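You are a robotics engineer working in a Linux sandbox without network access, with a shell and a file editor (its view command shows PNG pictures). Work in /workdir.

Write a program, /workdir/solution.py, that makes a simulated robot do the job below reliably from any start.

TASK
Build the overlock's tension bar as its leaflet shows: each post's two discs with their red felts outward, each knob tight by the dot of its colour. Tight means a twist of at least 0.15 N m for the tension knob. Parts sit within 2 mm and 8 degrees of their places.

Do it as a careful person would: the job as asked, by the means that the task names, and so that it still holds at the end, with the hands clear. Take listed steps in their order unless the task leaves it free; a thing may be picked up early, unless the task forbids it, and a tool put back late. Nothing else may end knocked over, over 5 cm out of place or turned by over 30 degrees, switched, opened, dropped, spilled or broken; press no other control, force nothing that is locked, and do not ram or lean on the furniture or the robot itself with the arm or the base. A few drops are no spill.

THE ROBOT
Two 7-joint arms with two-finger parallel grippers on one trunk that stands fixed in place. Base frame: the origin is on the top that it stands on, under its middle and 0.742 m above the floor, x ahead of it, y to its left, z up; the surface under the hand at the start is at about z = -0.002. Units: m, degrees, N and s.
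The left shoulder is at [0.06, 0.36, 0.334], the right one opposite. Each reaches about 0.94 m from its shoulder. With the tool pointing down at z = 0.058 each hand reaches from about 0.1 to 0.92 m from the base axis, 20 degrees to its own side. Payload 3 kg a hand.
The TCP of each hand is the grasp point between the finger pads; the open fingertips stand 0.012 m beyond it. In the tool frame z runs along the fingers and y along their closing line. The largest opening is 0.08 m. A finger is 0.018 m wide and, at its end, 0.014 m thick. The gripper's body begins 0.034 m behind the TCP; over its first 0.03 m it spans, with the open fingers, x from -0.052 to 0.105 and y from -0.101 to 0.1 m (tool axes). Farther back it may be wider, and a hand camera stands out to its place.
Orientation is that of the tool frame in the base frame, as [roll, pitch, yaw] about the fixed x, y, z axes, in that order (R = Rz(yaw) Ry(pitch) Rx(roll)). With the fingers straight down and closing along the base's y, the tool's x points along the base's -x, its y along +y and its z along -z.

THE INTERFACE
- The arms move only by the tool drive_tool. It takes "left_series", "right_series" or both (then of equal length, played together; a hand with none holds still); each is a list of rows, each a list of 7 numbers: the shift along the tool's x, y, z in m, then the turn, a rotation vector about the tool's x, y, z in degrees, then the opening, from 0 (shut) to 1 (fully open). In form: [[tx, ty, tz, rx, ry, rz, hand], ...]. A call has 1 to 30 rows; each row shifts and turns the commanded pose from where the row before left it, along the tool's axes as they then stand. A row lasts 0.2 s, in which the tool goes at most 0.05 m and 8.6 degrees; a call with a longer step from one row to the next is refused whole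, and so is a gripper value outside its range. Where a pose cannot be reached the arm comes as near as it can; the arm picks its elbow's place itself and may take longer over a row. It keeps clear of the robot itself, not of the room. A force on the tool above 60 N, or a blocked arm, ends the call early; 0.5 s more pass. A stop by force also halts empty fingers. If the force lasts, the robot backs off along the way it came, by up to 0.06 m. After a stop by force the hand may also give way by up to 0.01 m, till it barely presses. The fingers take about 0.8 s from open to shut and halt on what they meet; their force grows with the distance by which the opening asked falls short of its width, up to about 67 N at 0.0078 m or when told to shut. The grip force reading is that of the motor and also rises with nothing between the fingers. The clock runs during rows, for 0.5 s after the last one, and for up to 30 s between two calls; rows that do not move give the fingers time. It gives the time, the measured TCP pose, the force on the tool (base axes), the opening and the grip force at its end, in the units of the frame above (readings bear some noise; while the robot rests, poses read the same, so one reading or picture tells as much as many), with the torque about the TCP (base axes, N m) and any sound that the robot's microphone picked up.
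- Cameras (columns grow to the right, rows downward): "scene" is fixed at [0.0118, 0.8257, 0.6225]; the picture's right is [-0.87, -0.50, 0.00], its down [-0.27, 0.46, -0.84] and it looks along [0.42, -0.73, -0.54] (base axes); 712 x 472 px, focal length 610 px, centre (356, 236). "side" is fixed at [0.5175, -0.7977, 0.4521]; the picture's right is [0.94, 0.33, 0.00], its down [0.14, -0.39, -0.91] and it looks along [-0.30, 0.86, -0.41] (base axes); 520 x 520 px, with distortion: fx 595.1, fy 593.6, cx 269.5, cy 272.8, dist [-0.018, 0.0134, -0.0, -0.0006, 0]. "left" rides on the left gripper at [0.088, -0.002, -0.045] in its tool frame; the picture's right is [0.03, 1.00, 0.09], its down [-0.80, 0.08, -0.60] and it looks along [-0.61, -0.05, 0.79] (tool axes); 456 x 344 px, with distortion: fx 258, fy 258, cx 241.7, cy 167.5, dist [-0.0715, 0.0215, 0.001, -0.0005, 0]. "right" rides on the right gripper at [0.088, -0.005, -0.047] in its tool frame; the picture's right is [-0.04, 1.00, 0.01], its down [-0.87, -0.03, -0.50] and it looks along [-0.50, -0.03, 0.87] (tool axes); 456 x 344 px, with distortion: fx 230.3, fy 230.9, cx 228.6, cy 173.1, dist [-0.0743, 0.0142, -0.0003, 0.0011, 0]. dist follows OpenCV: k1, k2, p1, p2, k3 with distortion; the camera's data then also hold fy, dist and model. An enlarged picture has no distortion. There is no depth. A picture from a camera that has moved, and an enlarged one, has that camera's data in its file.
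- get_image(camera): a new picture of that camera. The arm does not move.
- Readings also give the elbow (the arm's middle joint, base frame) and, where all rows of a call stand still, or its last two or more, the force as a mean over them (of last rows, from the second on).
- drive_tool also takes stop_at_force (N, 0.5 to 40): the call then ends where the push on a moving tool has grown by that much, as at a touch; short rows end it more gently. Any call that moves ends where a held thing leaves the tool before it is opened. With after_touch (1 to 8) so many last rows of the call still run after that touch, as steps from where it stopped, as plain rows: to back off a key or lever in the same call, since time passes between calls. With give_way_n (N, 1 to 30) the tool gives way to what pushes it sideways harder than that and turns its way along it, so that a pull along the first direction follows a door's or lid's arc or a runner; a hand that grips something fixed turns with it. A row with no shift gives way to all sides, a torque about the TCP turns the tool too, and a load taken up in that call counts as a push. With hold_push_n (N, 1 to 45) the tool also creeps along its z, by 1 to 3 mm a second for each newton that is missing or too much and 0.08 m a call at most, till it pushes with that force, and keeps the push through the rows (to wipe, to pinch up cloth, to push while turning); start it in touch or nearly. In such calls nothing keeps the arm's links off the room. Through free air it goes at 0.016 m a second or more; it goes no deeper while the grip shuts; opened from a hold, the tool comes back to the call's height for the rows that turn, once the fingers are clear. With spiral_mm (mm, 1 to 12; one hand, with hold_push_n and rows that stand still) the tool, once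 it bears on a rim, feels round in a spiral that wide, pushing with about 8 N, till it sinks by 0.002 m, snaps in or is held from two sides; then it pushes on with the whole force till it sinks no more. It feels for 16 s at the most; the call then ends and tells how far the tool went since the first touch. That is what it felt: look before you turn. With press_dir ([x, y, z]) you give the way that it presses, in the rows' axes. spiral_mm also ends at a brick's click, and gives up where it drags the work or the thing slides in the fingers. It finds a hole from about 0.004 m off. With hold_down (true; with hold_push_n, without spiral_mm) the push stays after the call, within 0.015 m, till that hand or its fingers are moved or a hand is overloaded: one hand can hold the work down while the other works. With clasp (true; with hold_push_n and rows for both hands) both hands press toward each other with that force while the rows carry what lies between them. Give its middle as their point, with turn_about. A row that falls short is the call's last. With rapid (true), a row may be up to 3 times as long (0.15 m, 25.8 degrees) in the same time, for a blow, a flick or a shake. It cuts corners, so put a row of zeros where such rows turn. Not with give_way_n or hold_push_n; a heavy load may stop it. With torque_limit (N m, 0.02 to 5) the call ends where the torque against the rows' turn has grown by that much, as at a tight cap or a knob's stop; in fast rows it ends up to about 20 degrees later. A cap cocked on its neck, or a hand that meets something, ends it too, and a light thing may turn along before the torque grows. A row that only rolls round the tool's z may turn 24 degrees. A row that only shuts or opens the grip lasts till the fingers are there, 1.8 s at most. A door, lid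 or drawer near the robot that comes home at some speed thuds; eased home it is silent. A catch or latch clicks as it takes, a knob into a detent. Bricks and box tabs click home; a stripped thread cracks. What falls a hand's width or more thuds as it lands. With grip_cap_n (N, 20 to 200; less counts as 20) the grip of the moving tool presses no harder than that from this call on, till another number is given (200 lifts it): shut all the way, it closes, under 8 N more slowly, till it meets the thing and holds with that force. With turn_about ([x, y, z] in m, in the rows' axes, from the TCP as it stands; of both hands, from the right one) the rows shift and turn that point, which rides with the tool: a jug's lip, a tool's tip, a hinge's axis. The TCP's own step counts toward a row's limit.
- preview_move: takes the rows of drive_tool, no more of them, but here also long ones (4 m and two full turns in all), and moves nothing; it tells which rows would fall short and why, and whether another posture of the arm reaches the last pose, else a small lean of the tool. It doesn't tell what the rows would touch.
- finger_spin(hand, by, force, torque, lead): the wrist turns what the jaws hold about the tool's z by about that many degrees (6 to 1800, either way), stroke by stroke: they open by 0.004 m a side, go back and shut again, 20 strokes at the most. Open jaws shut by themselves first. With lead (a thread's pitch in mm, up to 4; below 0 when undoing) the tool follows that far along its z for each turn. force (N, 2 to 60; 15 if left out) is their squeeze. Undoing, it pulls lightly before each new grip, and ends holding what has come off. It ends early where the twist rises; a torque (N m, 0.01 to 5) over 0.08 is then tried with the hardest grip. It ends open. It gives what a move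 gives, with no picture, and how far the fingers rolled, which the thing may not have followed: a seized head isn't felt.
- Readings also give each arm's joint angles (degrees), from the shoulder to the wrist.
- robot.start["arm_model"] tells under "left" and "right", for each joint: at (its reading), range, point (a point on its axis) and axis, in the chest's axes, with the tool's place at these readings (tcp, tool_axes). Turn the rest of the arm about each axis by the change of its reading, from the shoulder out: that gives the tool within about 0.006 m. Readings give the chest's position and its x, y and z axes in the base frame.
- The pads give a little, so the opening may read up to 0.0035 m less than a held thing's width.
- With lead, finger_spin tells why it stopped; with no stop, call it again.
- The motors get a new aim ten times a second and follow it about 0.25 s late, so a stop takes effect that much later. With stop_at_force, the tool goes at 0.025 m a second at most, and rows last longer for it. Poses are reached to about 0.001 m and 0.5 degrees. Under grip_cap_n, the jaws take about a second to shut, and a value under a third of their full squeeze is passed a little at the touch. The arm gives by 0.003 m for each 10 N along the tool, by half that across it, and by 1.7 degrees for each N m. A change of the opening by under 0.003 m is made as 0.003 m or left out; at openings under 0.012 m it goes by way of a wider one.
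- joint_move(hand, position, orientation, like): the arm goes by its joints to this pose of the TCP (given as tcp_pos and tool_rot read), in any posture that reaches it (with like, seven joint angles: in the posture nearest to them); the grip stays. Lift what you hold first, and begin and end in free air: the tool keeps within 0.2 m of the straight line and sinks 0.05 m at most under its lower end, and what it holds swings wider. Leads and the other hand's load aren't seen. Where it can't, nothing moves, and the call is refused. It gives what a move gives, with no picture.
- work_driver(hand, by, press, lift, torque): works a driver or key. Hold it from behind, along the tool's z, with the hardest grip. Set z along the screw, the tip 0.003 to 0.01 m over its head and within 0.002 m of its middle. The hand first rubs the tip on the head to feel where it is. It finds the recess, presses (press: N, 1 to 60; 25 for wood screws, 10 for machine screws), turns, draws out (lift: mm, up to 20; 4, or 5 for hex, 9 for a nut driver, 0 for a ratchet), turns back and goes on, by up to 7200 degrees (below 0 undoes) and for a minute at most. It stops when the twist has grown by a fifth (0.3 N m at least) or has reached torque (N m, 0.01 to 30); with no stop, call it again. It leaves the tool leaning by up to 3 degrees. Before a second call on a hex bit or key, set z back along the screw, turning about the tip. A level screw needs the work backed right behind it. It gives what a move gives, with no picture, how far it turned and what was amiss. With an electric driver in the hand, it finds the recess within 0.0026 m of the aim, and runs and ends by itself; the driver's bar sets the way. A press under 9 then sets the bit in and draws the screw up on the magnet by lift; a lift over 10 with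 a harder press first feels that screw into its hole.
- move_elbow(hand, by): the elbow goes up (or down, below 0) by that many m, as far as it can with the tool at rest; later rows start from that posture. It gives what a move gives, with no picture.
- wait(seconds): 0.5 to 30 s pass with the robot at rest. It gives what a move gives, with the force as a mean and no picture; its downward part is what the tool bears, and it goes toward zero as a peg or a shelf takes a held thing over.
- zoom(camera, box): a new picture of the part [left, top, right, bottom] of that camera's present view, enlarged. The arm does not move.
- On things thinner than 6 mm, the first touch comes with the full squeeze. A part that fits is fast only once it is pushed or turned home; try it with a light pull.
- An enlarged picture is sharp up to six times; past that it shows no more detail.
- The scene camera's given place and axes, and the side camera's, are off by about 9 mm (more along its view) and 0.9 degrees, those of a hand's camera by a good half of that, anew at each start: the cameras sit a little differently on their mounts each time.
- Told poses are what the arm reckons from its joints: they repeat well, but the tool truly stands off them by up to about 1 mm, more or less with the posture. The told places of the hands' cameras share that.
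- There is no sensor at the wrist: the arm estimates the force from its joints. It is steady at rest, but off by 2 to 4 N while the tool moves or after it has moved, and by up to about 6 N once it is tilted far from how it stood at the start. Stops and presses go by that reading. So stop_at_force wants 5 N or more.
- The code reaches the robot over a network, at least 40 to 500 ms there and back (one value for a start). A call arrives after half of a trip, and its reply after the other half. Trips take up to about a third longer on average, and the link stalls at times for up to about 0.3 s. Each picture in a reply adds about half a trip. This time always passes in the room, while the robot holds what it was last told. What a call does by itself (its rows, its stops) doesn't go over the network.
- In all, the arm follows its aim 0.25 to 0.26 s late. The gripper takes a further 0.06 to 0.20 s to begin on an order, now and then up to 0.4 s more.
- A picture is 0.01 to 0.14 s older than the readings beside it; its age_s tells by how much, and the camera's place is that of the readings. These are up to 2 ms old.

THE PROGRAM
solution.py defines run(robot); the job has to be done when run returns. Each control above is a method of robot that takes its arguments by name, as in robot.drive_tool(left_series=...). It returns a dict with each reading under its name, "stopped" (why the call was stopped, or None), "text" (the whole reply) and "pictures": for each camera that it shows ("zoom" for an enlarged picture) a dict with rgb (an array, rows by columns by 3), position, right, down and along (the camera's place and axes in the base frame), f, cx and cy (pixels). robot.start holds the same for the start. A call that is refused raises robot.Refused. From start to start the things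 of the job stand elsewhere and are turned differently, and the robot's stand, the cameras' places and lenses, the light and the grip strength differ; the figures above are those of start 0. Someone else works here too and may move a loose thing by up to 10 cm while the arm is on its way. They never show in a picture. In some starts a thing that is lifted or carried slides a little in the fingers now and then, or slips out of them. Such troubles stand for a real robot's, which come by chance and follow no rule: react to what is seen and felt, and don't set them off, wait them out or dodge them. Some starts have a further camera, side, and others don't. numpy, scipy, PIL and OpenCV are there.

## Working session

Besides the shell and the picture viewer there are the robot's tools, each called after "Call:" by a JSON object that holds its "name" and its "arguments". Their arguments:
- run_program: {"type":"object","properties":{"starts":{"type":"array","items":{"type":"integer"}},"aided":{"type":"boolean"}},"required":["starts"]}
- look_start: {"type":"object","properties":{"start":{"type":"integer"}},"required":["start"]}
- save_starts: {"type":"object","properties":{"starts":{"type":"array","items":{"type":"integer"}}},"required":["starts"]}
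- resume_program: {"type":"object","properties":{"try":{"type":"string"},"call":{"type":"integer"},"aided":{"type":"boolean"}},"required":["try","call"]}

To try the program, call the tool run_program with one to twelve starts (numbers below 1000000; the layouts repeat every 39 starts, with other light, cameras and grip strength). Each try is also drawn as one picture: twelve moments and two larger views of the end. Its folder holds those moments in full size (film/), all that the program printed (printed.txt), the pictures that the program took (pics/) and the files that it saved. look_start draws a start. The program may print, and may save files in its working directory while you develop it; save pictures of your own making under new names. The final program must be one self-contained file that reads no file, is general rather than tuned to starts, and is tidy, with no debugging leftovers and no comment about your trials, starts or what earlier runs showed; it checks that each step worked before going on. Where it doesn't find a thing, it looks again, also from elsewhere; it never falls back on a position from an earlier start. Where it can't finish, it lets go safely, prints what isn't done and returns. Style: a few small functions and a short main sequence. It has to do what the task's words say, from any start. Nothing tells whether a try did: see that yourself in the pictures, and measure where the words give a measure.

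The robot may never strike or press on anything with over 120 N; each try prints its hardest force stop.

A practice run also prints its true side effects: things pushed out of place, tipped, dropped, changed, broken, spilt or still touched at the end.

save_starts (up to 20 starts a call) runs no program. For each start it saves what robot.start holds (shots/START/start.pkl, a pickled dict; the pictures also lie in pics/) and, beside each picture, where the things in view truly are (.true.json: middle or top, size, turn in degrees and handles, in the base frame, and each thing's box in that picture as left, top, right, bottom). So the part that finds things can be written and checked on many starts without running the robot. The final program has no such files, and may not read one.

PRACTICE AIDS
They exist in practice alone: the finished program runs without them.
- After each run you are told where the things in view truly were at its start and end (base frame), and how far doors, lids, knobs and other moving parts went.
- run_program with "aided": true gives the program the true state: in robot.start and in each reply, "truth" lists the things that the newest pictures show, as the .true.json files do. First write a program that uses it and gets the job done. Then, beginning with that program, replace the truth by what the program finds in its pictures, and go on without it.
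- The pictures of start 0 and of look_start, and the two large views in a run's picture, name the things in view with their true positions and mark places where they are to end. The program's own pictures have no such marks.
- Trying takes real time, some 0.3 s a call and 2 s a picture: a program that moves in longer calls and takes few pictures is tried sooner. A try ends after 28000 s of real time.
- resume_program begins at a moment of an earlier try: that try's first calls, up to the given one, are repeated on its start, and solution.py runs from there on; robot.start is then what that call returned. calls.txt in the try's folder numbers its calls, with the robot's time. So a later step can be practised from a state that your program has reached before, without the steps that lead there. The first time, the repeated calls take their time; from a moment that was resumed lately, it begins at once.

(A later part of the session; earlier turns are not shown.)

```bash
cd /workdir && diff -r tmp/src_044 src; ls runs | tail -30
```

```text
diff -r tmp/src_044/00_geom.py src/00_geom.py
90c90
<     """Tool axes with the fingers down; the camera looks along the heading, and pitch swings the fingers toward it."""
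---
>     """Tool axes with the fingers down; the camera looks along the heading, and pitch swings the fingers toward the camera's side."""
diff -r tmp/src_044/50_bench.py src/50_bench.py
58c58
<         things += [column(other.base, 0.098, 0.4) for other in self.arms] + [column(self.other(arm).base + UP * 0.17, 0.135, 0.23)]
---
>         things += [column(other.base, 0.095, 0.4) for other in self.arms] + [column(self.other(arm).base + UP * 0.17, 0.135, 0.23)]
62c62
<         """The hand's least distance from the obstacles, the leaflets and the boards; below 0 where they meet."""
---
>         """The hand's least distance from the obstacles, the leaflets and the table, where a board may lie; below 0 where they meet."""
70c70,71
<         return min(gaps.min(initial=1), (corners @ normal).min() - offset - 3 * MM, corners[:4, :, 2].min() - self.table - BOARD)
---
>         height = corners[:4, :, 2].min() - self.table
>         return min(gaps.min(initial=1), (corners @ normal).min() - offset - 3 * MM, max(height - BOARD, min(height, MM)))
97,98c98,99
<         outward = [unit((tool[:3, 3] - arm.base) * [1, 1, 0]) * (TUCKED_REACH - arm.polar(tool)[0]) for tool in (arm.aim, goal)]
<         return [raised(shifted(tool, way), TRAVEL_HEIGHT) for tool, way in zip((arm.aim, goal), outward)] + [goal]
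---
>         angles = [arm.polar(tool)[1::2] * arm.sign for tool in (arm.aim, goal)]
>         return [arm.at(TUCKED_REACH, bearing, TRAVEL_HEIGHT, heading - bearing) for bearing, heading in angles] + [goal]
diff -r tmp/src_044/70_work.py src/70_work.py
47c47
<     rotations = [swing(UP, part.axis) @ hanging(heading, pitch) for heading in HEADINGS for pitch in (0, -10, -20, -30) if tilt < 45]
---
>     rotations = [swing(UP, part.axis) @ hanging(heading, pitch) for heading in HEADINGS for pitch in (0, -10, -20, -25, -30) if tilt < 45]
58c58
<         leaning = angle_between(rotation[:, 2], -UP) * (0.5 if arm.reach(tool) < NEAREST_REACH else 0.05)
---
>         leaning = angle_between(rotation[:, 2], -UP) * (0.3 if arm.reach(tool) < NEAREST_REACH else 0.05)
272c272
<     """After a mishap: opens the fingers unless they still hold the part, and rises straight up."""
---
>     """After a mishap: opens the fingers unless they still hold the part, rises straight up, and draws in a stretched arm."""
278a279,280
>     if arm.reach(arm.aim) > 0.72 and arm.place[2] > TRAVEL_HEIGHT - 0.02:
>         arm.move(shifted(arm.aim, ([0.3, 0, 0] - arm.place) * [0.3, 0.3, 0]), step=0.02)
042_start92
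042_start97
043_start40
043_start53
043_start56
043_start82
043_start92
043_start97
044_start40
044_start45
044_start52
044_start56
044_start82
044_start97
045_start20
045_start21
045_start22
045_start23
045_start24
045_start25
045_start26
045_start27
046_start21
047_start21
048_start21
049_start21
050_start21
050_start22
050_start26
050_start45
```

```bash
cd /workdir && cat src/00_geom.py src/10_arm.py
```

```text
"""Builds the overlock's tension bar: two discs, a spring and a knob on each of its four posts."""
import itertools
from contextlib import suppress
from dataclasses import dataclass
from functools import cached_property, lru_cache

import cv2
import numpy as np
from scipy import ndimage, optimize
from scipy.spatial.transform import Rotation

MM = 0.001
UP = np.array([0.0, 0.0, 1.0])


class Trouble(Exception):
    """A step did not work as it should."""


def require(condition, complaint):
    if not condition:
        raise Trouble(complaint)


# ---------------------------------------------------------------- geometry

def pose(rotation=np.eye(3), place=(0, 0, 0)):
    matrix = np.eye(4)
    matrix[:3, :3], matrix[:3, 3] = rotation, place
    return matrix


def turn(vector):
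    """Rotation matrix of a rotation vector in degrees."""
    return Rotation.from_rotvec(np.array(vector, float), degrees=True).as_matrix()


def turn_of(rotation):
    return Rotation.from_matrix(rotation[:3, :3]).as_rotvec(degrees=True)


def apply(matrix, points):
    return np.asarray(points) @ matrix[:3, :3].T + matrix[:3, 3]


def shifted(matrix, by):
    return pose(place=by) @ matrix


def raised(matrix, height):
    return shifted(matrix, UP * max(height - matrix[2, 3], 0))


def backed(tool, height):
    """A hanging tool drawn back along its fingers till it is at least so high."""
    return shifted(tool, tool[:3, 2] / min(tool[2, 2], -0.7) * max(height - tool[2, 3], 0))


def nudged(matrix, change):
    """A pose shifted by three lengths in mm and turned about its own origin by a rotation vector."""
    return pose(turn(change[3:]) @ matrix[:3, :3], matrix[:3, 3] + np.multiply(change[:3], MM))


def unit(vectors):
    return vectors / np.maximum(np.linalg.norm(vectors, axis=-1, keepdims=True), 1e-12)


def length(vectors):
    return np.linalg.norm(vectors, axis=-1)


def angle_between(a, b):
    return np.degrees(np.arccos(np.clip(unit(a) @ unit(b), -1, 1)))


def swing(a, b):
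    """The smallest rotation that takes direction a to direction b."""
    return turn(unit(np.cross(a, b)) * angle_between(a, b))


def bearing_of(vector):
    return np.degrees(np.arctan2(vector[1], vector[0]))


def wrap(degrees, middle=0.0):
    return (degrees - middle + 180) % 360 - 180 + middle


def hanging(heading, pitch=0.0):
    """Tool axes with the fingers down; the camera looks along the heading, and pitch swings the fingers toward the camera's side."""
    return turn(UP * heading) @ np.diag([-1.0, 1.0, -1.0]) @ turn([0, pitch, 0])


inverse = np.linalg.inv


def told_pose(picture):
    axes = np.array([picture["right"], picture["down"], picture["along"]]).T
    return pose(Rotation.from_matrix(axes).as_matrix(), picture["position"])


class View:
    """An undistorted picture of a hand's camera, with the poses of that camera and that hand."""

    def __init__(self, picture, arm):
        self.rgb, self.arm, self.gap = picture["rgb"], arm, arm.gap
        self.tool = told_pose(picture) @ inverse(arm.mount)
        self.f, self.middle = picture["f"], np.array([picture["cx"], picture["cy"]]) - 0.5

    @property
    def pose(self):
        return self.tool @ self.arm.camera

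    @property
    def eye(self):
        return self.pose[:3, 3]

    @cached_property
    def logs(self):
        """Smoothed log colours, in which an edge is as strong in shade as in light."""
        return np.log(cv2.GaussianBlur(np.float32(self.rgb), (0, 0), 1.2) + 20)

    def project(self, points):
        local = (points - self.eye) @ self.pose[:3, :3]
        return local[..., :2] / np.maximum(local[..., 2:], 1e-6) * self.f + self.middle

    def rays(self, pixels):
        flat = (np.asarray(pixels) - self.middle) / self.f
        return unit(np.concatenate([flat, np.ones_like(flat[..., :1])], -1) @ self.pose[:3, :3].T)

    def on_level(self, pixels, z):
        rays = self.rays(pixels)
        return self.eye + rays * (z - self.eye[2]) / np.minimum(rays[..., 2:], -1e-3)

    def scale(self, point):
        """Pixels per metre at a point."""
        return self.f / ((point - self.eye) @ self.pose[:3, 2])

    def shows(self, pixels, margin=2):
        return np.all((pixels >= margin) & (pixels < np.array(self.rgb.shape[1::-1]) - 1 - margin), -1)

    def sees(self, points):
        """Which points are in the picture and not behind a finger."""
        local, eye = apply(inverse(self.tool), points), apply(inverse(self.tool), self.eye)
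        share = np.clip((np.array([[-9], [0], [9]]) * MM - local[:, 0]) / (eye[0] - local[:, 0]), 0, 1)
        x, y, z = np.moveaxis(local + (eye - local) * share[..., None], -1, 0) / MM
        beyond = abs(y) - self.gap / MM / 2
        hidden = (abs(x) < 9.5) & (z < 11.5) & (beyond > -0.7) & (beyond < 16.5 - np.minimum(z, 0) / 2)
        return ~hidden.any(0) & self.shows(self.project(points), 4)


def sample(image, pixels):
    """Bilinear values of an image at a two-dimensional array of pixel places."""
    return cv2.remap(image, np.float32(pixels), None, cv2.INTER_LINEAR, borderMode=cv2.BORDER_REPLICATE)


# ---------------------------------------------------------------- one arm with its camera

FULL_GAP = 0.08
TRAVEL_HEIGHT = 0.115
NEAREST_REACH, TUCKED_REACH = 0.31, 0.28
REST_JOINTS = np.array([-28, -27, 0, 133, 0, 74, 0.0])
USUAL_JOINTS = np.array([40, -25, 0, 168, 0, 37, -45.0])
TUCKED_JOINTS = np.array([84, 13, -51, 148, -156, -27, -45.0])
FACING_JOINTS = np.array([[24, -23, 0, 158, 107, 73, roll] for roll in (0.0, -90.0)])


class Arm:
    """An arm works in its usual posture, or tucked: with the wrist turned over, to reach close to its own base."""

    def __init__(self, robot, side):
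        self.robot, self.side, self.sign = robot, side, 1 if side == "left" else -1
        self.model = robot.start["arm_model"][side]
        self.base = np.add(robot.start["chest position"], self.model["point"][0]) * [1, 1, 0]
        self.read(robot.start, resync=True)
        self.opening = self.gap
        self.lens = robot.get_image(camera=side)["pictures"][side]
        self.size = np.array(self.lens["rgb"].shape[1::-1])
        self.camera = self.mount = inverse(self.pose) @ told_pose(self.lens)
        self.rest = self.tool_at(REST_JOINTS)
        self.white = None

    def read(self, reply, resync=False):
        """Takes in a reply's readings; returns why the arm stopped, or None."""
        rotation = Rotation.from_euler("xyz", reply[f"{self.side}_tool_rot"], degrees=True).as_matrix()
        self.pose = pose(rotation, reply[f"{self.side}_tcp_pos"])
        self.gap, self.squeeze = reply[f"{self.side}_finger_gap"], reply[f"{self.side}_gripper_force"]
        self.joints = np.array(reply[f"{self.side}_joint angles"])
        stopped = reply["stopped"] or ("out of reach" if "out of reach" in reply["text"] else None)
        if resync or stopped:
            self.aim = self.pose
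        return stopped

    @property
    def place(self):
        return self.pose[:3, 3]

    @property
    def tucked(self):
        return self.joints[4] < -90

    def at(self, reach, bearing, z, heading):
        """A hanging pose; the bearing from the base, and the heading from that, count toward the arm's own side."""
        return pose(hanging((bearing + heading) * self.sign), self.base + turn(UP * bearing * self.sign) @ [reach, 0, z])

    def reach(self, tool):
        """How far the wrist is from the base's axis."""
        return length((apply(tool, [0, 0, -0.21]) - self.base)[:2])

    def middle_heading(self, tool, tucked):
        return bearing_of(tool[:3, 3] - self.base) - (195 if tucked else 45) * self.sign

    def polar(self, tool):
        """Distance, bearing and height about the base, and the heading within the wrist's range."""
        offset = tool[:3, 3] - self.base
        heading = wrap(bearing_of(tool[:, 1]) - 90, self.middle_heading(tool, self.tucked))
        return np.array([length(offset[:2]), bearing_of(offset), offset[2], heading])

    def between(self, start, goal, step, twist):
        """Poses from start to goal: long ways swing round the base, and a hanging hand turns within the wrist's range."""
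        a, b = self.polar(start), self.polar(goal)
        if max(start[2, 2], goal[2, 2]) > -0.5:
            a[3] = b[3] = 0
        way = goal[:3, 3] - start[:3, 3]
        tilt = turn_of(turn(UP * -b[3]) @ goal[:3, :3] @ start[:3, :3].T @ turn(UP * a[3]))
        arc = length((b - a)[:3] * [1, np.radians(max(a[0], b[0])), 1])
        count = int(max(arc / step, np.hypot(b[3] - a[3], length(tilt)) / twist)) + 1
        for t in np.arange(1, count + 1) / count:
            reach, bearing, z, heading = a + (b - a) * t
            place = self.base + turn(UP * bearing) @ [reach, 0, z]
            rotation = turn(UP * heading) @ turn(tilt * t) @ turn(UP * -a[3]) @ start[:3, :3]
            yield pose(rotation, place if length(way[:2]) > 0.06 else start[:3, 3] + way * t)

    def path(self, goals, step, twist):
        poses = [self.aim]
        for goal in goals:
            poses += self.between(poses[-1], goal, step, twist)
        return poses

    def rows(self, goals, step, twist):
        poses = self.path(goals, step, twist)
        steps = [inverse(a) @ b for a, b in zip(poses, poses[1:])]
        return [np.r_[s[:3, 3], turn_of(s), np.clip(self.opening / FULL_GAP, 0, 1)].tolist() for s in steps]

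    def can_reach(self, *goals):
        plans = (self.rows(goals, 0.03 * coarse, 10 * coarse) for coarse in itertools.count(1, 0.5))
        rows = next(rows for rows in plans if len(rows) <= 30)
        return "fall short" not in self.robot.preview_move(**{f"{self.side}_series": rows})["text"]

    def move(self, *goals, step=0.04, **options):
        """Moves through poses and comes to rest; returns why the arm stopped early, or None."""
        rows = self.rows([*goals, goals[-1]], step, 8)
        self.aim = goals[-1]
        for first in range(0, len(rows), 30):
            stopped = self.read(self.robot.drive_tool(**{f"{self.side}_series": rows[first:first + 30]}, **options))
            if stopped:
                print("   stop:", stopped[:150], self.place * 1000, self.joints)  # DEV
                return stopped
        return None

    def go(self, *goals, **options):
        stopped = self.move(*goals, **options)
        require(not stopped, f"the {self.side} arm stopped: {stopped}")

    def creep(self, goal, heights):
        """Feels its way down to a pose in stages, each making up for the arm's lag; returns why it stopped, or None."""
        for height in heights:
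            stopped = self.move(shifted(goal, UP * height + self.aim[:3, 3] - self.place), step=(4 if height else 2) * MM, stop_at_force=8)
            print("   creep %.0f" % (height * 1000), ((self.place - goal[:3, 3] - UP * height) * 1000).round(2))  # DEV
            if stopped:
                return stopped
        return None

    def roll(self, angles, **options):
        """Turns the hand about its own axis, by one angle a row; returns why it stopped early, or None."""
        rows = [[0, 0, 0, 0, 0, angle, self.opening / FULL_GAP] for angle in angles]
        return self.read(self.robot.drive_tool(**{f"{self.side}_series": rows}, **options), resync=True)

    def tool_at(self, joints):
        """The tool's pose at some joint angles."""
        chain = pose(place=self.robot.start["chest position"])
        for axis, point, angle in zip(self.model["axis"], self.model["point"], joints - self.model["at"]):
            rotation = turn(np.multiply(axis, angle))
            chain = chain @ pose(rotation, point - rotation @ point)
        return chain @ pose(np.transpose(self.model["tool_axes"]), self.model["tcp"])

    def swing_to(self, joints, halvings=5):
        """Turns the joints evenly to new angles; in halves where the whole way is refused."""
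        tool = self.tool_at(joints)
        angles = Rotation.from_matrix(tool[:3, :3]).as_euler("xyz", degrees=True)
        try:
            reply = self.robot.joint_move(hand=self.side, position=tool[:3, 3].tolist(), orientation=angles.tolist(), like=joints.tolist())
        except self.robot.Refused:
            require(halvings, f"the {self.side} arm cannot change its posture")
            self.swing_to((joints + self.joints) / 2, halvings - 1)
            self.swing_to(joints, halvings - 1)
            return
        stopped = self.read(reply, resync=True)
        if stopped:
            require("left the tool" in stopped, f"the {self.side} arm stopped: {stopped}")
            self.swing_to(joints)

    def set_opening(self, opening):
        self.opening = opening
        self.move(self.aim)

    def zoom(self, low, high):
        box = np.clip([low, high], 0, self.size).ravel().tolist()
        return View(self.robot.zoom(camera=self.side, box=box)["pictures"]["zoom"], self)

    def overview(self):
        return self.zoom((0, 0), self.size)

    def look(self, point, radius):
        """An enlarged picture of the ball with this radius about a point."""
        local = apply(inverse(self.pose @ self.camera), point)
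        depth = max(local[2], 0.3 * length(local))
        flat = local[:2] / depth
        k1, k2 = self.lens.get("dist", [0, 0])[:2]
        pixel = flat * np.polyval([k2, k1, 1], flat @ flat) * self.lens["f"] + [self.lens["cx"], self.lens["cy"]]
        half = self.size * np.clip(radius * self.lens["f"] * length(local) / depth ** 2 / self.size[1], 1 / 12, 1 / 2)
        middle = np.clip(pixel, half, self.size - half)
        return self.zoom(middle - half, middle + half)
```

```bash
cd /workdir && cat src/20_edges.py src/30_shapes.py src/40_spots.py
```

```text
# ---------------------------------------------------------------- fitting outlines to pictures
# An outline is an array [point, 2, 3]: points on a thing's edges, each with a second point just along the edge.

def ring(radius, z=0.0, count=48, middle=(0, 0)):
    angles = np.linspace(0, 2 * np.pi, count, endpoint=False)[:, None] + [0, 1e-3]
    return np.stack([middle[0] + radius * np.cos(angles), middle[1] + radius * np.sin(angles), z + 0 * angles], -1)


def line(start, end, count):
    share = np.linspace(0, 1, count)[:, None, None] + [[0], [1e-3]]
    return np.multiply(start, 1 - share) + np.multiply(end, share)


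def edge_pixels(view, outline):
    pixels = view.project(outline)
    return pixels[:, 0], unit(pixels[:, 1] - pixels[:, 0])[:, ::-1] * [1, -1]


@lru_cache(8)
def slopes_of(view, grain):
    """Products of a picture's slopes (across, mixed, down), at a grain of so many pixels."""
    logs = cv2.GaussianBlur(view.logs, (0, 0), 0.6 * grain) * np.float32(grain / 8)
    du, dv = cv2.Sobel(logs, -1, 1, 0), cv2.Sobel(logs, -1, 0, 1)
    return np.stack([(du * du).sum(2), (du * dv).sum(2), (dv * dv).sum(2)], -1)


def best_shift(view, outline, reach, grain):
    """The shift across the line of sight, within reach, that lays an outline best on the picture's edges."""
    scale = view.scale(outline[:, 0].mean(0))
    steps = np.arange(-int(reach / grain), int(reach / grain) + 1) * grain
    shifts = np.stack(np.meshgrid(steps, steps), -1)
    shifts = shifts[length(shifts) <= reach]
    pixels, normals = edge_pixels(view, outline)
    places = pixels + shifts[:, None] * scale
    uu, uv, vv = np.moveaxis(sample(slopes_of(view, max(round(grain * scale, 1), 0.5)), places), -1, 0)
    across = uu * normals[:, 0] ** 2 + 2 * uv * normals[:, 0] * normals[:, 1] + vv * normals[:, 1] ** 2
    strength = np.sqrt(uu + vv)
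    score = ((across / (uu + vv + 1e-9)) ** 6 * strength / (strength + 0.04) * view.shows(places)).mean(1)
    return view.pose[:3, :2] @ shifts[score.argmax()], score.max()


def nearest_edges(view, outline, reach):
    """For each point of an outline: the picture's edge within reach (pixels), the normal, and how sure it is (0 to 1)."""
    pixels, normals = edge_pixels(view, outline)
    if not len(pixels):
        return pixels, normals, np.zeros(0)
    span = np.clip(reach, 2, 60)[:, None] + 1
    steps = np.arange(-int(2 * span.max()), int(2 * span.max()) + 1) / 2
    places = pixels[:, None] + normals[:, None] * steps[:, None]
    along = (normals[:, ::-1] * [1, -1])[:, None]
    profile = sum(sample(view.logs, places + along * k) for k in (-2, 0, 2)) / 3
    slope = length(ndimage.gaussian_filter1d(profile, 1.5, axis=1, order=1, mode="nearest")) * 2
    before, here, after = slope[:, :-2], slope[:, 1:-1], slope[:, 2:]
    sure = here ** 2 / (here ** 2 + 0.015 ** 2) * (here >= before) * (here > after) * (abs(steps[1:-1]) < span)
    pick = np.arange(len(pixels)), (sure * here ** 0.3 * np.exp(-(steps[1:-1] / span) ** 2)).argmax(1)
    fine = (after - before)[pick] / np.maximum(2 * (2 * here - before - after)[pick], 1e-9)
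    found = pixels + normals * (steps[1:-1][pick[1]] + np.clip(fine, -1, 1) / 2)[:, None]
    return found, normals, sure[pick] * view.shows(found, 3)


def misses(view, outline, edges):
    """Distances in pixels from an outline's points to their edges."""
    return ((view.project(outline[:, 0]) - edges[0]) * edges[1]).sum(1)


def jacobian(function, at):
    value = function(at)
    return value, np.array([(function(at + step) - value) / 1e-3 for step in np.eye(len(at)) * 1e-3]).T


class Match:
    """A shape's outline paired with the edges near it in one view."""

    def __init__(self, shape, guess, view, reach):
        self.view = view
        self.outline, play = shape.outline(view, guess)
        scale = view.scale(guess[:3, 3]) * MM
        self.edges = nearest_edges(view, apply(guess, self.outline), np.maximum(reach, 1.5 * play) * scale)
        self.noise = np.hypot(play * scale, 0.5)
        self.limit = np.maximum(self.noise, reach * scale / 3)

    def errors(self, guess):
        return misses(self.view, apply(guess, self.outline), self.edges)

    def weights(self, errors):
        return self.edges[2] / self.noise / np.sqrt(1 + (errors / self.limit) ** 2)

    def agreement(self, guess):
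        return self.edges[2] / (1 + (self.errors(guess) / self.noise / 1.5) ** 4)


def fit(shape, guess, views, spread, change=np.zeros(6), reaches=(0.8, 0.6, 0.5, 0.4, 0.35, 0.35)):
    """The pose near a guess (spread: six sigmas, mm and degrees) that suits the views best, and how well (0 to 1)."""
    for reach in reaches:
        matches = [Match(shape, nudged(guess, change), view, reach) for view in views]
        for _ in range(2):
            normal, pull = np.diag(1.0 / np.square(spread)), change / np.square(spread)
            for match in matches:
                errors, slopes = jacobian(lambda c: match.errors(nudged(guess, c)), change)
                weighted = slopes.T * match.weights(errors) ** 2 / 4
                normal, pull = normal + weighted @ slopes, pull + weighted @ errors
            change = change - np.linalg.solve(normal, pull)
    agreement = np.concatenate([match.agreement(nudged(guess, change)) for match in matches])
    return nudged(guess, change), agreement.sum() / max(len(agreement), 30)


def best(fits):
    return max(fits, key=lambda found: found[1])


def catch(shape, guess, view, spread, reach=5 * MM, depths=(0, -1.5, 1.5, -3, 3)):
    """Like fit, for one view and a guess that may be some millimetres off."""
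    outline = apply(guess, shape.outline(view, guess)[0])
    if len(outline) < 10:
        return guess, 0.0
    shift = best_shift(view, outline, reach, max(reach / 14, 0.3 * MM))[0]
    ray = unit(guess[:3, 3] + shift - view.eye)
    weighted = ray / np.square(spread[:3])
    shift -= ray * (weighted @ shift) / (weighted @ ray)
    shifts = [shift + ray * depth * MM for depth in depths]
    shifts = [s + best_shift(view, outline + s, 1.21 * MM, 0.2 * MM)[0] for s in shifts]
    fits = [fit(shape, guess, [view], spread, np.r_[s / MM, 0, 0, 0]) for s in shifts + [np.zeros(3)]]
    return max(fits, key=lambda found: found[1] - 0.03 * length((found[0] - guess)[:3, 3] / MM / spread[:3]))


# ---------------------------------------------------------------- the shapes of the things (sizes in mm)

class Round:
    """A part that is round about its z axis: its profile (z, radius), its circular edges (radius, z, play),
    and the least score at which a fit counts as a sight of it."""

    def __init__(self, profile, rings, least, flank_play=None):
        self.profile, self.rings, self.least, self.flank_play = np.array(profile, float), np.array(rings), least, flank_play
        self.radius, self.half = self.profile[:, 1].max() * MM, self.profile[-1, 0] * MM
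        circles = [ring(radius, z, int(20 + 3.7 * radius)) for radius, z, _ in rings]
        self.edges = np.concatenate(circles)
        self.play = np.repeat([play for *_, play in rings], [len(circle) for circle in circles])

    @cached_property
    def flipped(self):
        other = Round(self.profile[::-1] * [-1, 1], self.rings * [1, -1, 1], self.least, self.flank_play)
        other.flipped = self
        return other

    def silhouette(self, eye):
        """Where the line of sight grazes a cylinder's flank, or a dome."""
        if self.flank_play:
            side, end = unit(np.cross(eye, UP)) * self.radius / MM, UP * (self.half / MM - 1)
            count = int(9 * length(unit(eye)[:2]) ** 2)
            return np.concatenate([line(side - end, side + end, count), line(-side - end, end - side, count)])
        circle = ring(1, 0, 70)
        pick = (abs(eye[2]) * self.profile[:, 1] - np.sign(eye[2]) * np.outer(circle[:, 0] @ eye, self.profile[:, 0])).argmax(1)
        z, radius = self.profile[pick].T
        return (circle * radius[:, None, None] + UP * z[:, None, None])[radius * MM < self.radius]

    def outline(self, view, placed):
        """The edges that a view can see, in the part's frame, and the play of each point."""
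        eye = apply(inverse(placed), view.eye) / MM
        points = self.edges[:, :1]
        toward = points + unit(eye - points) * np.array([[0.4], [1], [2], [4], [8]])
        free = np.all(length(toward[..., :2]) > np.interp(toward[..., 2], *self.profile.T, 0, 0), 1)
        grazed = self.silhouette(eye)
        edges = np.concatenate([self.edges[free], grazed]) * MM
        play = np.r_[self.play[free], [self.flank_play or 0.1] * len(grazed)]
        seen = view.sees(apply(placed, edges[:, 0]))
        return edges[seen], play[seen]


FELT_UP = Round([(-2, 7.5), (-1.5, 10), (-0.35, 12), (0.9, 13.4), (2, 13.4)],
                [(11.47, 2.05, 0.15), (4.43, 2.1, 0.15), (3.27, 2, 0.15), (13.43, 2, 0.15), (13.43, 0.9, 0.2), (3.27, -2.08, 0.06)], 0.56)
DOME_UP = FELT_UP.flipped
SPRING = Round([(-8, 8.9), (8, 8.9)],
               [(radius, z * end, play) for end in (-1, 1) for radius, z, play in [(8.95, 8, 0.1), (3.24, 8, 0.1), (8.95, 6, 0.2)]], 0.58, 0.7)
KNOB = Round([(-9, 13.1), (9, 13.1)], [(7.45, 9.5, 0.15), (13.15, 9, 0.4), (13.15, -8.8, 0.4), (3.3, -9, 0.3)], 0.66, 0.4)

COLOURS = ("yellow", "red", "green", "blue")
POSTS = np.array([[x, 0, 38.3] for x in (-93, -31, 31, 93)]) * MM
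FEET = POSTS * [1, 1, 0]
DOTS = FEET - [0, 27 * MM, 0]
BAR_TOP, BOSS, BOARD = 22 * MM, 8 * MM, 8 * MM


class BarShape:
    """The bar's dots and the ends of its posts; its frame lies on its top, midway between the posts."""

    def __init__(self):
        self.stacks = np.full(4, BOSS)

    def outline(self, view, placed):
        eye = apply(inverse(placed), view.eye) / MM
        dots = np.concatenate([ring(7.87, 0, 40, dot / MM) for dot in DOTS])
        for foot, stack in zip(FEET / MM, self.stacks / MM):
            sight = dots[:, :1] + (eye - dots[:, :1]) * np.linspace(8, stack, 8)[:, None] / eye[2]
            dots = dots[length((sight - foot)[..., :2]).min(1) > 14]
        pieces = [dots]
        for top, stack in zip(POSTS / MM, self.stacks / MM):
            if stack < top[2]:
                side = unit(np.cross(eye - top, UP)) * 2.95
                pieces += [ring(2.0, top[2], 24, top)] + [line(top + s - 2 * UP, top + s - 6 * UP, 6) for s in (side, -side)]
        edges = np.concatenate(pieces) * MM
        seen = view.sees(apply(placed, edges[:, 0]))
        return edges[seen], np.full(seen.sum(), 0.08)


class FingersShape:
    """Two edges of each finger's pad, in the tool's frame."""

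    def outline(self, view, placed):
        y = view.gap / MM / 2
        pad = np.concatenate([line([8.58, y + 9.47, 0.9], [8.58, y + 9.47, 7.9], 12), line([8.58, y + 1.5, 9.92], [8.58, y + 8, 9.92], 12)])
        edges = np.concatenate([pad, pad * [1, -1, 1]]) * MM
        seen = view.shows(view.project(apply(placed, edges[:, 0])))
        return edges[seen], np.full(seen.sum(), 0.08)


# ---------------------------------------------------------------- finding the things in pictures

WORK_AREA = np.stack(np.mgrid[80:640, -620:620], -1) * MM
HUES, LEAST_CHROMA = np.array([50, 358, 140, 218]), (0.6, 0.4, 0.2, 0.3)


def spots(view, z, radii, least):
    """Middles of round things with one of these radii (mm) near a level, the plainest first."""
    places = np.dstack([WORK_AREA, np.full(WORK_AREA.shape[:2], z)])
    pixels = view.project(places)
    logs = sample(view.logs, pixels)
    grain = ((cv2.Sobel(logs, -1, 0, 1) + 1j * cv2.Sobel(logs, -1, 1, 0)) ** 2).sum(2)
    grain *= view.shows(pixels) / (abs(grain) + 0.02)
    offsets = np.arange(-18, 19)[:, None] + 1j * np.arange(-18, 19)
    roundness = 0
    for radius in radii:
        band = np.exp(-(abs(offsets) - radius) ** 2 / 4)
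        kernel = band / band.sum() * np.exp(2j * np.angle(offsets))
        roundness = np.maximum(roundness, cv2.filter2D(grain.real, -1, kernel.real) + cv2.filter2D(grain.imag, -1, kernel.imag))
    peaks = (roundness == ndimage.maximum_filter(roundness, 25)) & (roundness > least)
    found = places[peaks][np.argsort(-roundness[peaks])]
    return found[view.sees(found)]


def bare_places(view, z):
    """Places on a level in the middle of the table, with how much the colour varies about each."""
    places = np.mgrid[200:420:30, -240:241:30, 0:1].reshape(3, -1).T * MM + UP * z
    places = places[view.sees(places)]
    patch = np.mgrid[-24:25:1.5, -24:25:1.5, 0:1].reshape(3, -1).T * MM
    return places, np.ptp(sample(view.logs, view.project(places[:, None] + patch)), axis=1).max(1)


def colour_at(view, placed, radii, z=0.0, percent=50):
    """The log colour along circles (mm) about the z axis of a pose."""
    points = np.stack([ring(radius, z)[:, 0] for radius in radii]) * MM
    return np.percentile(sample(view.logs, view.project(apply(placed, points))), percent, axis=(0, 1))


def chroma(colours):
    """Hue and saturation of log colours, as complex numbers."""
    return colours @ np.exp(2j * np.pi * np.arange(3) / 3)


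def likeness(colour):
    """How strongly a log colour, taken against white, shows each of the four paints (0 to 1)."""
    return np.exp(-(wrap(np.angle(chroma(colour), deg=True) - HUES) / 30) ** 2) * min(abs(chroma(colour)) / 0.35, 1)


def find_bar(view, z):
    """The rough pose of the bar, whose top is near level z, from the row of its dots; None if it is not in view."""
    places = spots(view, z, [8], 0.3)[:40]
    paints = np.array([likeness(colour_at(view, pose(place=p), [2, 4]) - colour_at(view, pose(place=p), [12.5], percent=65)) for p in places])
    most, row = 2.2, None
    for a, b in itertools.permutations(places, 2):
        if abs(length(b - a) - 62 * MM) < 8 * MM:
            gaps = length(places - (a + np.outer([-1, 0, 1, 2], b - a))[:, None])
            votes = paints[gaps.argmin(1), range(4)] * (gaps.min(1) < 5 * MM)
            if votes.sum() > most:
                most, row = votes.sum(), np.polyfit(DOTS[:, 0], places[gaps.argmin(1)], 1, w=votes)
    if row is None:
        return None
    along, middle = row
    return pose(turn(UP * bearing_of(along)), view.eye + (middle - view.eye) / length(along)) @ pose(place=-DOTS.mean(0))


def stereo_points(a, b):
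    """The places of the features that two views share."""
    sift = cv2.SIFT_create(contrastThreshold=0.015)
    (keys_a, looks_a), (keys_b, looks_b) = (sift.detectAndCompute(cv2.cvtColor(v.rgb, cv2.COLOR_RGB2GRAY), None) for v in (a, b))
    if not keys_a or not keys_b:
        return np.zeros((0, 3))
    pairs = cv2.BFMatcher(crossCheck=True).match(looks_a, looks_b)
    rays_a, rays_b = a.rays([keys_a[m.queryIdx].pt for m in pairs]), b.rays([keys_b[m.trainIdx].pt for m in pairs])
    normals = np.cross(rays_a, rays_b)
    depths = (np.cross(b.eye - a.eye, rays_b) * normals).sum(1) / np.maximum(length(normals) ** 2, 1e-9)
    meet = (abs(unit(normals) @ (b.eye - a.eye)) < 3 * MM) & (depths > 0.15) & (depths < 0.9)
    return (a.eye + rays_a * depths[:, None])[meet]


def find_leaflets(views, table):
    """The plane (normal and offset) of the leaflets, which lean back by 30 degrees; None if the views don't show it."""
    points = np.concatenate([stereo_points(a, b) for a, b in zip(views, views[1:])])
    points = points[(points[:, 2] > table + 0.03) & (points[:, 0] > 0.3)]
    most, plane = 15, None
    for bearing in np.arange(-30, 30, 0.5):
        normal = turn(UP * bearing) @ turn([0, -60, 0]) @ UP
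        offsets = points @ normal
        votes = np.exp(-((offsets[:, None] - offsets) / (3 * MM)) ** 2).sum(1)
        if votes.max(initial=0) > most:
            most, plane = votes.max(), (normal, offsets[votes.argmax()])
    return plane


@dataclass(eq=False)
class Part:
    shape: Round
    kind: str
    pose: np.ndarray
    score: float

    @property
    def place(self):
        return self.pose[:3, 3]

    @property
    def axis(self):
        return self.pose[:3, 2] if angle_between(self.pose[:3, 2], UP) > 6 else UP


def spring_kind(view, placed):
    """Light and shade play on a spring's cap, but the wall of its bore stays black or light."""
    eye = apply(inverse(placed), view.eye)
    if 12 < angle_between(eye, UP) < 65:
        wall = colour_at(view, placed @ pose(place=unit(eye * [1, 1, 0]) * -1.8 * MM), [0.4, 0.8], 8) - view.arm.white
        return "white spring" if wall.mean() > -1.35 else "black spring"
    cap = colour_at(view, placed, [5, 6, 7], 8) - view.arm.white
    return "black spring" if cap.mean() < -0.7 and angle_between(eye, UP) < 65 else "spring"


def kind_of(view, shape, placed):
    """Names a part by its colour, as far as the view tells it; None if the colour doesn't suit its shape."""
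    if shape is SPRING:
        return spring_kind(view, placed)
    if shape in (FELT_UP, DOME_UP):
        red = likeness(colour_at(view, placed, [7.5, 9, 10.5], 2, 35) - view.arm.white)[1] > 0.4
        return "disc" if red == (shape is FELT_UP) else None
    points = apply(placed, np.stack([ring(10.5, z)[:, 0] for z in (8, 0)]) * MM)
    colours = sample(view.logs, view.project(points)).reshape(-1, 3) - view.arm.white
    vivid = colours[np.argsort(abs(chroma(colours)))[len(colours) * 4 // 5]]
    rim = colour_at(view, placed, [12], 9) - view.arm.white if shape is KNOB.flipped else vivid
    paint = likeness(vivid).argmax()
    return f"{COLOURS[paint]} knob" if likeness(rim)[paint] > 0.35 and abs(chroma(vivid)) > LEAST_CHROMA[paint] else None


def tilted(tilt, count):
    return [turn(UP * bearing) @ turn([0, tilt, 0]) for bearing in np.arange(count) * 360 / count]


UPRIGHT = [(shape, np.eye(3)) for shape in (FELT_UP, DOME_UP, SPRING, KNOB, KNOB.flipped)]
TOPPLED = ([(shape, axes) for shape, _ in UPRIGHT for axes in tilted(17, 6) + tilted(35, 12)]
           + [(shape, axes) for shape in (SPRING, KNOB) for axes in tilted(90, 25)])


def identify(view, place):
    """The part near a place that explains a view best, however it lies; None if there is none."""
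    def promise(guess):
        shape, placed = guess[0], pose(guess[1], place)
        outline = apply(placed, shape.outline(view, placed)[0])[::2]
        return best_shift(view, outline, 10 * MM, 0.8 * MM)[1] if len(outline) > 15 else 0

    def explain(shape, axes, play):
        placed, score = catch(shape, pose(axes, place), view, [5, 5, 6, play, play, play], 11 * MM, depths=(0,))
        return Part(shape, kind_of(view, shape, placed), placed, score)

    parts = [explain(*guess, 2) for guess in UPRIGHT]
    if not any(part.kind and part.score > 0.8 for part in parts):
        parts += [explain(*guess, 8) for guess in sorted(TOPPLED, key=promise)[-8:]]
    parts = [part for part in parts if part.kind and part.score > part.shape.least]
    return max(parts, key=lambda part: part.score + 0.05 * (part.axis is UP), default=None)
```

```bash
cd /workdir && cat src/50_bench.py src/60_survey.py
```

```text
# ---------------------------------------------------------------- the work place, and getting about in it

def column(place, radius, height):
    """Points on the flank of an upright cylinder."""
    levels = np.linspace(height, 0, int(height / 0.02) + 1, endpoint=False)
    return np.concatenate([ring(radius, z, int(8 + radius / 0.004))[:, 0] + place for z in levels])


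def hand_boxes(opening):
    """Low and high corners of the hand's body, its plug, camera and wrist, and the fingers' tips and roots."""
    y = opening / MM / 2
    body = [[(-32, -103, -95), (32, 103, -34)], [(-52, -40, -95), (-32, 40, -34)],
            [(32, -20, -85), (110, 20, -42)], [(-55, -55, -290), (55, 55, -95)]]
    finger = np.array([[(-9, y, -8), (9, y + 17, 12)], [(-11, y, -34), (11, y + 27, -8)]])
    return np.sort(np.concatenate([body, finger, finger * [1, -1, 1]]), axis=1) * MM


class Bench:
    """What the robot knows of its work place."""

    def __init__(self, robot):
        self.robot = robot
        self.arms = [Arm(robot, side) for side in ("left", "right")]
        self.bar, self.home, self.bar_shape, self.leaflets = None, None, BarShape(), None
        self.parts, self.tried, self.shunned = [], [], None
        self.held, self.gripped = None, None

    @property
    def table(self):
        return self.bar[2, 3] - BAR_TOP

    def other(self, arm):
        return self.arms[arm is self.arms[0]]

    def on_post(self, index, height):
        return apply(self.bar, FEET[index] + UP * height)

    def attempts(self, place, arm=None):
        """How often an arm, or either, has been sent to a place during this step."""
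        return sum(arm in (None, other) and length((tool[:3, 3] - place)[:2]) < 0.02 for other, tool in self.tried)

    def is_loose(self, place):
        """Whether a part at this place would be neither on a post nor inside the bar."""
        local = apply(inverse(self.bar), place)
        return length((FEET - local)[:, :2]).min() > 16 * MM and (local[2] > -2 * MM or any(abs(local[:2]) > [0.128, 0.035]))

    def obstacles(self, arm, target=None):
        """Points on all that the hand has to keep clear of, but for what stands right at a target."""
        top = [(x, y, 0) for x in np.linspace(-128, 128, 27) for y in np.linspace(-43, 35, 9)]
        guides = [(x + side, 25.5, z) for x in FEET[:, 0] / MM for side in (-5, 5) for z in (8, 16)]
        things = [apply(self.bar, np.array(top + guides) * MM), column(UP * self.table, 0.075, 0.12)]
        for foot, stack in zip(apply(self.bar, FEET), self.bar_shape.stacks):
            things += [column(foot, 3 * MM, POSTS[0, 2]), column(foot, 13.5 * MM, stack)]
        things += [apply(part.pose, part.shape.edges[::5, 0] * MM) for part in self.parts]
        things += [column(other.base, 0.095, 0.4) for other in self.arms] + [column(self.other(arm).base + UP * 0.17, 0.135, 0.23)]
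        return np.concatenate([points for points in things if target is None or length((points - target)[:, :2]).max() > 19 * MM])

    def clearance(self, tool, opening, obstacles):
        """The hand's least distance from the obstacles, the leaflets and the table, where a board may lie; below 0 where they meet."""
        boxes = hand_boxes(opening)
        local = apply(inverse(tool), obstacles)
        local = local[length(local[:, :2]) < 0.14, None]
        outside = np.maximum(boxes[:, 0] - local, local - boxes[:, 1])
        gaps = length(np.maximum(outside, 0)) + np.minimum(outside.max(-1), 0)
        corners = apply(tool, boxes[:, list(itertools.product((0, 1), repeat=3)), range(3)])
        normal, offset = self.leaflets
        height = corners[:4, :, 2].min() - self.table
        return min(gaps.min(initial=1), (corners @ normal).min() - offset - 3 * MM, max(height - BOARD, min(height, MM)))


def holding(held, place, heading, axis=UP):
    """The tool's pose that puts a part (held: its pose in the tool) at a place, with its axis along a direction."""
    rotation = swing(UP, axis) @ swing(hanging(heading) @ held[:3, 2], UP) @ hanging(heading)
    return pose(rotation, place - rotation @ held[:3, 3])


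def strain(arm, tool):
    """How awkward a pose's distance is for an arm."""
    return np.interp(arm.reach(tool), [0.15, 0.16, 0.2, NEAREST_REACH - MM, NEAREST_REACH, 0.38, 0.62, 0.77, 0.81],
                     [50, 3.5, 2.8, 2.8, 1, 0, 0, 2.5, 50])


def awkwardness(bench, arm, tool, opening, obstacles):
    """How badly a pose suits an arm: by its reach, its wrist's range, the room about the hand and earlier failures."""
    twist = abs(wrap(arm.polar(tool)[3] - arm.middle_heading(tool, arm.reach(tool) < NEAREST_REACH)))
    room = bench.clearance(tool, opening, obstacles) / MM
    failures = sum(other is arm and length((old - tool)[:3, 3]) < 0.02 and length(turn_of(inverse(old) @ tool)) < 35 for other, old in bench.tried)
    return (strain(arm, tool) + np.interp(twist, [0, 110, 145, 170], [0, 0.5, 2, 50])
            + np.interp(room, [-20, 0, 2, 8], [80, 8, 2.5, 0]) + 2 * failures)


def route(bench, arm, goal):
    """Way points: up, across at a height that is clear, and down to the goal."""
    if arm.tucked:
        angles = [arm.polar(tool)[1::2] * arm.sign for tool in (arm.aim, goal)]
        return [arm.at(TUCKED_REACH, bearing, TRAVEL_HEIGHT, heading - bearing) for bearing, heading in angles] + [goal]
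    obstacles = bench.obstacles(arm)
    for height in np.arange(TRAVEL_HEIGHT, 0.3, 0.03):
        ways = [backed(arm.aim, height), backed(goal, height)]
        rooms = [bench.clearance(tool, arm.opening, obstacles) for tool in (ways[0], *arm.between(*ways, 0.03, 12))]
        if min(rooms) >= min(10 * MM, rooms[0] - 3 * MM, rooms[-1] - 3 * MM):
            break
    return ways + [goal]


def go_to_middle(bench, arm):
    _, bearing, _, heading = arm.polar(arm.aim) * arm.sign
    arm.go(*route(bench, arm, arm.at(0.33, -40, 0.19, heading - bearing)))


def straighten(bench, arm):
    """Brings an arm back to the usual posture, over the middle of the table."""
    if arm.tucked:
        arm.move(route(bench, arm, arm.aim)[0])
        arm.swing_to(TUCKED_JOINTS)
    else:
        go_to_middle(bench, arm)
    arm.swing_to(USUAL_JOINTS)


def untuck(bench, arm):
    """Straightens an arm that is tucked or whose elbow has strayed."""
    if max(abs(arm.joints[[2, 4]])) > 60:
        straighten(bench, arm)


def tuck(bench, arm, tool):
    """Tucks an arm, and swings it round by its joints till it faces a pose."""
    if arm.tucked:
        arm.move(route(bench, arm, arm.aim)[0])
    else:
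        go_to_middle(bench, arm)
        arm.swing_to(TUCKED_JOINTS)
    _, bearing, _, heading = (arm.polar(tool) - arm.polar(arm.tool_at(TUCKED_JOINTS))) * arm.sign
    arm.swing_to(TUCKED_JOINTS + [-bearing, 0, 0, 0, 0, 0, np.clip(heading - bearing, -160, 160)])
    print("   tucked", arm.side, arm.joints)  # DEV


def park(bench, arm):
    if length(arm.place - arm.rest[:3, 3]) > 0.02:
        untuck(bench, arm)
        arm.go(*route(bench, arm, arm.rest))


def use(bench, arm, tool=None):
    """Sends the other arm to rest, and gives this one the posture that suits a pose."""
    park(bench, bench.other(arm))
    bench.arm = arm
    if tool is not None and arm.reach(tool) < NEAREST_REACH:
        tuck(bench, arm, tool)
    else:
        untuck(bench, arm)


def gets_to(bench, arm, tool, hover):
    """Readies an arm for a pose, and tells whether it gets there: from where it is, or else from the usual posture."""
    use(bench, arm, tool)
    above = shifted(tool, UP * hover)
    if arm.can_reach(*route(bench, arm, above), tool):
        return True
    if arm.tucked or length(arm.joints - USUAL_JOINTS) < 10:
        return False
    print("   straighten", arm.side, arm.joints)  # DEV
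    straighten(bench, arm)
    return arm.can_reach(*route(bench, arm, above), tool)


def approach(bench, options, opening, hover):
    """Takes the best of some options (arm, pose, extra cost) that is in reach, and readies its arm."""
    obstacles = {arm: bench.obstacles(arm, tool[:3, 3]) for arm, tool in {arm: tool for arm, tool, _ in options[::-1]}.items()}
    costs = [awkwardness(bench, arm, tool, opening, obstacles[arm]) + extra for arm, tool, extra in options]
    for index in np.argsort(costs)[:40]:
        arm, tool, _ = options[index]
        if costs[index] < 30 and gets_to(bench, arm, tool, hover):
            print("  option", arm.side, "cost %.1f (best %.1f) reach %.2f lean %.0f room %.1f" % (costs[index], min(costs), arm.reach(tool), angle_between(tool[:3, 2], -UP), bench.clearance(tool, opening, obstacles[arm]) * 1000), arm.polar(tool))  # DEV
            bench.tried.append((arm, tool))
            return tool
    bench.tried.append(options[0][:2])
    raise Trouble("no hand can get there")


# ---------------------------------------------------------------- getting to know the work place

STRIPS = (0.08, 0.24, 0.40)
COARSE_TO_FINE = (3, 2, 1, 0.6, 0.4, 0.35)


def lookout(arm, x, y, ahead=5):
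    """The tool's pose in which its camera is high over this place and looks down, and so many degrees ahead."""
    axis = arm.camera[:3, 2]
    tool = pose(hanging(0, np.degrees(np.arctan2(-axis[0], axis[2])) - ahead))
    return shifted(tool, [x, y, 0.37] - apply(tool, arm.camera[:3, 3]))


def sight_bar(bench):
    """The bar's pose as the arm in use sees it from where it is, with the views; None if it doesn't see it."""
    arm = bench.arm
    rough = find_bar(arm.overview(), BAR_TOP)
    if rough is None:
        return None
    views = [arm.look(apply(rough, middle), 0.03) for middle in (DOTS + POSTS) / 2]
    placed, score = fit(bench.bar_shape, rough, views, [3, 3, 3, 1, 1, 1], reaches=COARSE_TO_FINE)
    print("  bar seen", arm.side, fmt(placed), "%.2f" % score)  # DEV
    return (placed, views) if score > 0.4 else None


def seek_bar(bench):
    arm = bench.arm
    for x, y in [(0.3, 0.08), (0.25, 0), (0.33, -0.1), (0.27, 0.2)]:
        goal = lookout(arm, x, y * arm.sign)
        arm.go(*(route(bench, arm, goal) if bench.leaflets else [goal]))
        sight = sight_bar(bench)
        if sight:
            return sight
    raise Trouble("the bar is not to be seen")


def levelled(placed):
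    return pose(turn(UP * bearing_of(placed[:, 0])), placed[:3, 3])


def solve_camera(arm, sights):
    """The camera's pose in the hand that makes the sights of the bar agree; the first, far one counts less."""
    marks, first = np.r_[DOTS, POSTS], levelled(sights[0][0])
    seen = [(views[0].tool, apply(inverse(views[0].pose) @ placed, marks)) for placed, views in sights]

    def errors(change):
        camera, bar = nudged(arm.mount, change[:6]), nudged(first, [*change[6:9], 0, 0, change[9]])
        gaps = np.array([apply(tool @ camera, points) - apply(bar, marks) for tool, points in seen]) / MM
        return np.r_[0.3 * gaps[0].ravel(), gaps[1:].ravel(), change[:3] / 20, change[3:6] / 1.5]

    return nudged(arm.mount, optimize.least_squares(errors, np.zeros(10)).x[:6])


def align_with_fingers(arm):
    """Settles the camera's height and roll in the hand, which the sights of the bar leave loose."""
    views = [arm.look(apply(arm.pose, [0.009, side * (arm.gap / 2 + 0.005), 0.008]), 0.014) for side in (-1, 1)]
    tool = views[0].tool
    placed, score = best(fit(FingersShape(), shifted(tool, UP * dz * MM), views, [0.5, 0.5, 2, 0.01, 0.01, 0.01]) for dz in range(-5, 6))
    print("  fingers", fmt(inverse(tool) @ placed), "%.2f" % score)  # DEV
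    if score > 0.6:
        arm.camera = inverse(placed) @ tool @ arm.camera


def calibrate(bench):
    """Finds the bar, and from several sights of it how the camera of the arm in use truly sits and what it sees as white."""
    arm = bench.arm
    sights = [seek_bar(bench)]
    rough = sights[0][0]
    for twist in (45, 125, -35):
        rotation = hanging(arm.middle_heading(rough, False) + twist * arm.sign)
        arm.go(pose(rotation, rough[:3, 3] + UP * 0.16))
        sights += filter(None, [sight_bar(bench)])
    require(len(sights) > 2, "the bar is not to be seen from close by")
    placed, views = sights[-1]
    seen = inverse(views[0].pose) @ placed
    arm.camera = solve_camera(arm, sights)
    align_with_fingers(arm)
    bench.bar = bench.home = levelled(views[0].pose @ seen)
    arm.white = np.median([colour_at(view, bench.bar @ pose(place=dot), [11], percent=65) for view, dot in zip(views, DOTS)], 0)
    print("CAL", arm.side, (inverse(arm.mount) @ arm.camera)[:3, 3] * 1000, turn_of(inverse(arm.mount) @ arm.camera), fmt(views[0].pose @ seen), arm.white)  # DEV
    bench.robot.keep(arm.side, (arm.camera, arm.white))  # DEV


def scan(bench, x, y, width=0.095, least=0.42):
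    """Looks down from a place, and lists anew the loose parts on the strip of table that runs under it."""
    use(bench, bench.arms[0 if y > 0 else 1])
    arm = bench.arm
    arm.opening = FULL_GAP
    arm.go(*route(bench, arm, lookout(arm, x, y)))
    view, (normal, offset) = arm.overview(), bench.leaflets
    places = spots(view, bench.table + 0.02, [9, 13], least)
    places = places[(abs(places[:, 1] - y) < width) & (places @ normal > offset + 5 * MM)]
    places = places[length(places[:, None] - apply(bench.bar, DOTS)).min(1) > 4 * MM]
    bench.parts = [part for part in bench.parts if abs(part.place[1] - y) > width - 0.01 or not view.sees(part.place[None])[0]]
    for place in places[:24]:
        part = identify(arm.look(place, 0.028), view.on_level(view.project(place), bench.table + 0.014))
        if part and bench.is_loose(part.place):
            print("    spot", part.kind, name(part), fmt(part.pose), "%.2f" % part.score, check(bench, part))  # DEV
            twins = [other for other in bench.parts if length((other.place - part.place)[:2]) < 14 * MM]
            bench.parts = [other for other in bench.parts if other not in twins] + [max(twins + [part], key=lambda twin: twin.score)]


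def survey(bench):
    """Clears the view, and lets each arm find the bar, the leaflets and the parts on its side."""
    for arm in bench.arms:
        arm.opening = FULL_GAP
        arm.go(raised(arm.aim, arm.rest[2, 3]), arm.rest)
    views = []
    for arm in bench.arms:
        use(bench, arm)
        for y in STRIPS[::-1]:
            arm.go(lookout(arm, 0.3, y * arm.sign, ahead=35))
            views.append(arm.overview())
        calibrate(bench)
        bench.leaflets = find_leaflets(views, bench.table)
        require(bench.leaflets, "the leaflets are not to be seen")
        print("LEAF", bench.leaflets)  # DEV
        for y in STRIPS:
            scan(bench, 0.3, y * arm.sign)


def find(bench, kind, shape):
    """The loose part that suits best; where none is known for sure, it looks again, first nearby and then from other places."""
    def doubt(part):
        return (part.shape is not shape) + bench.attempts(part.place) / 3 + (part.kind != kind) / 3 + (1 - part.score) / 2

    strips = sorted([*STRIPS, *np.negative(STRIPS)], key=lambda y: abs(y - bench.arm.place[1]))
    scans = [(0.3, y) for y in strips] + [(x, y * stretch, 0.2, 0.3) for x, stretch in ((0.25, 0.7), (0.35, 1.15)) for y in strips]
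    for count, where in enumerate(scans):
        part = min((part for part in bench.parts if kind.endswith(part.kind)), key=doubt, default=None)
        if part and (doubt(part) < 1 or count >= len(strips)):
            return part
        scan(bench, *where)
    raise Trouble(f"no {kind} is to be seen")
```

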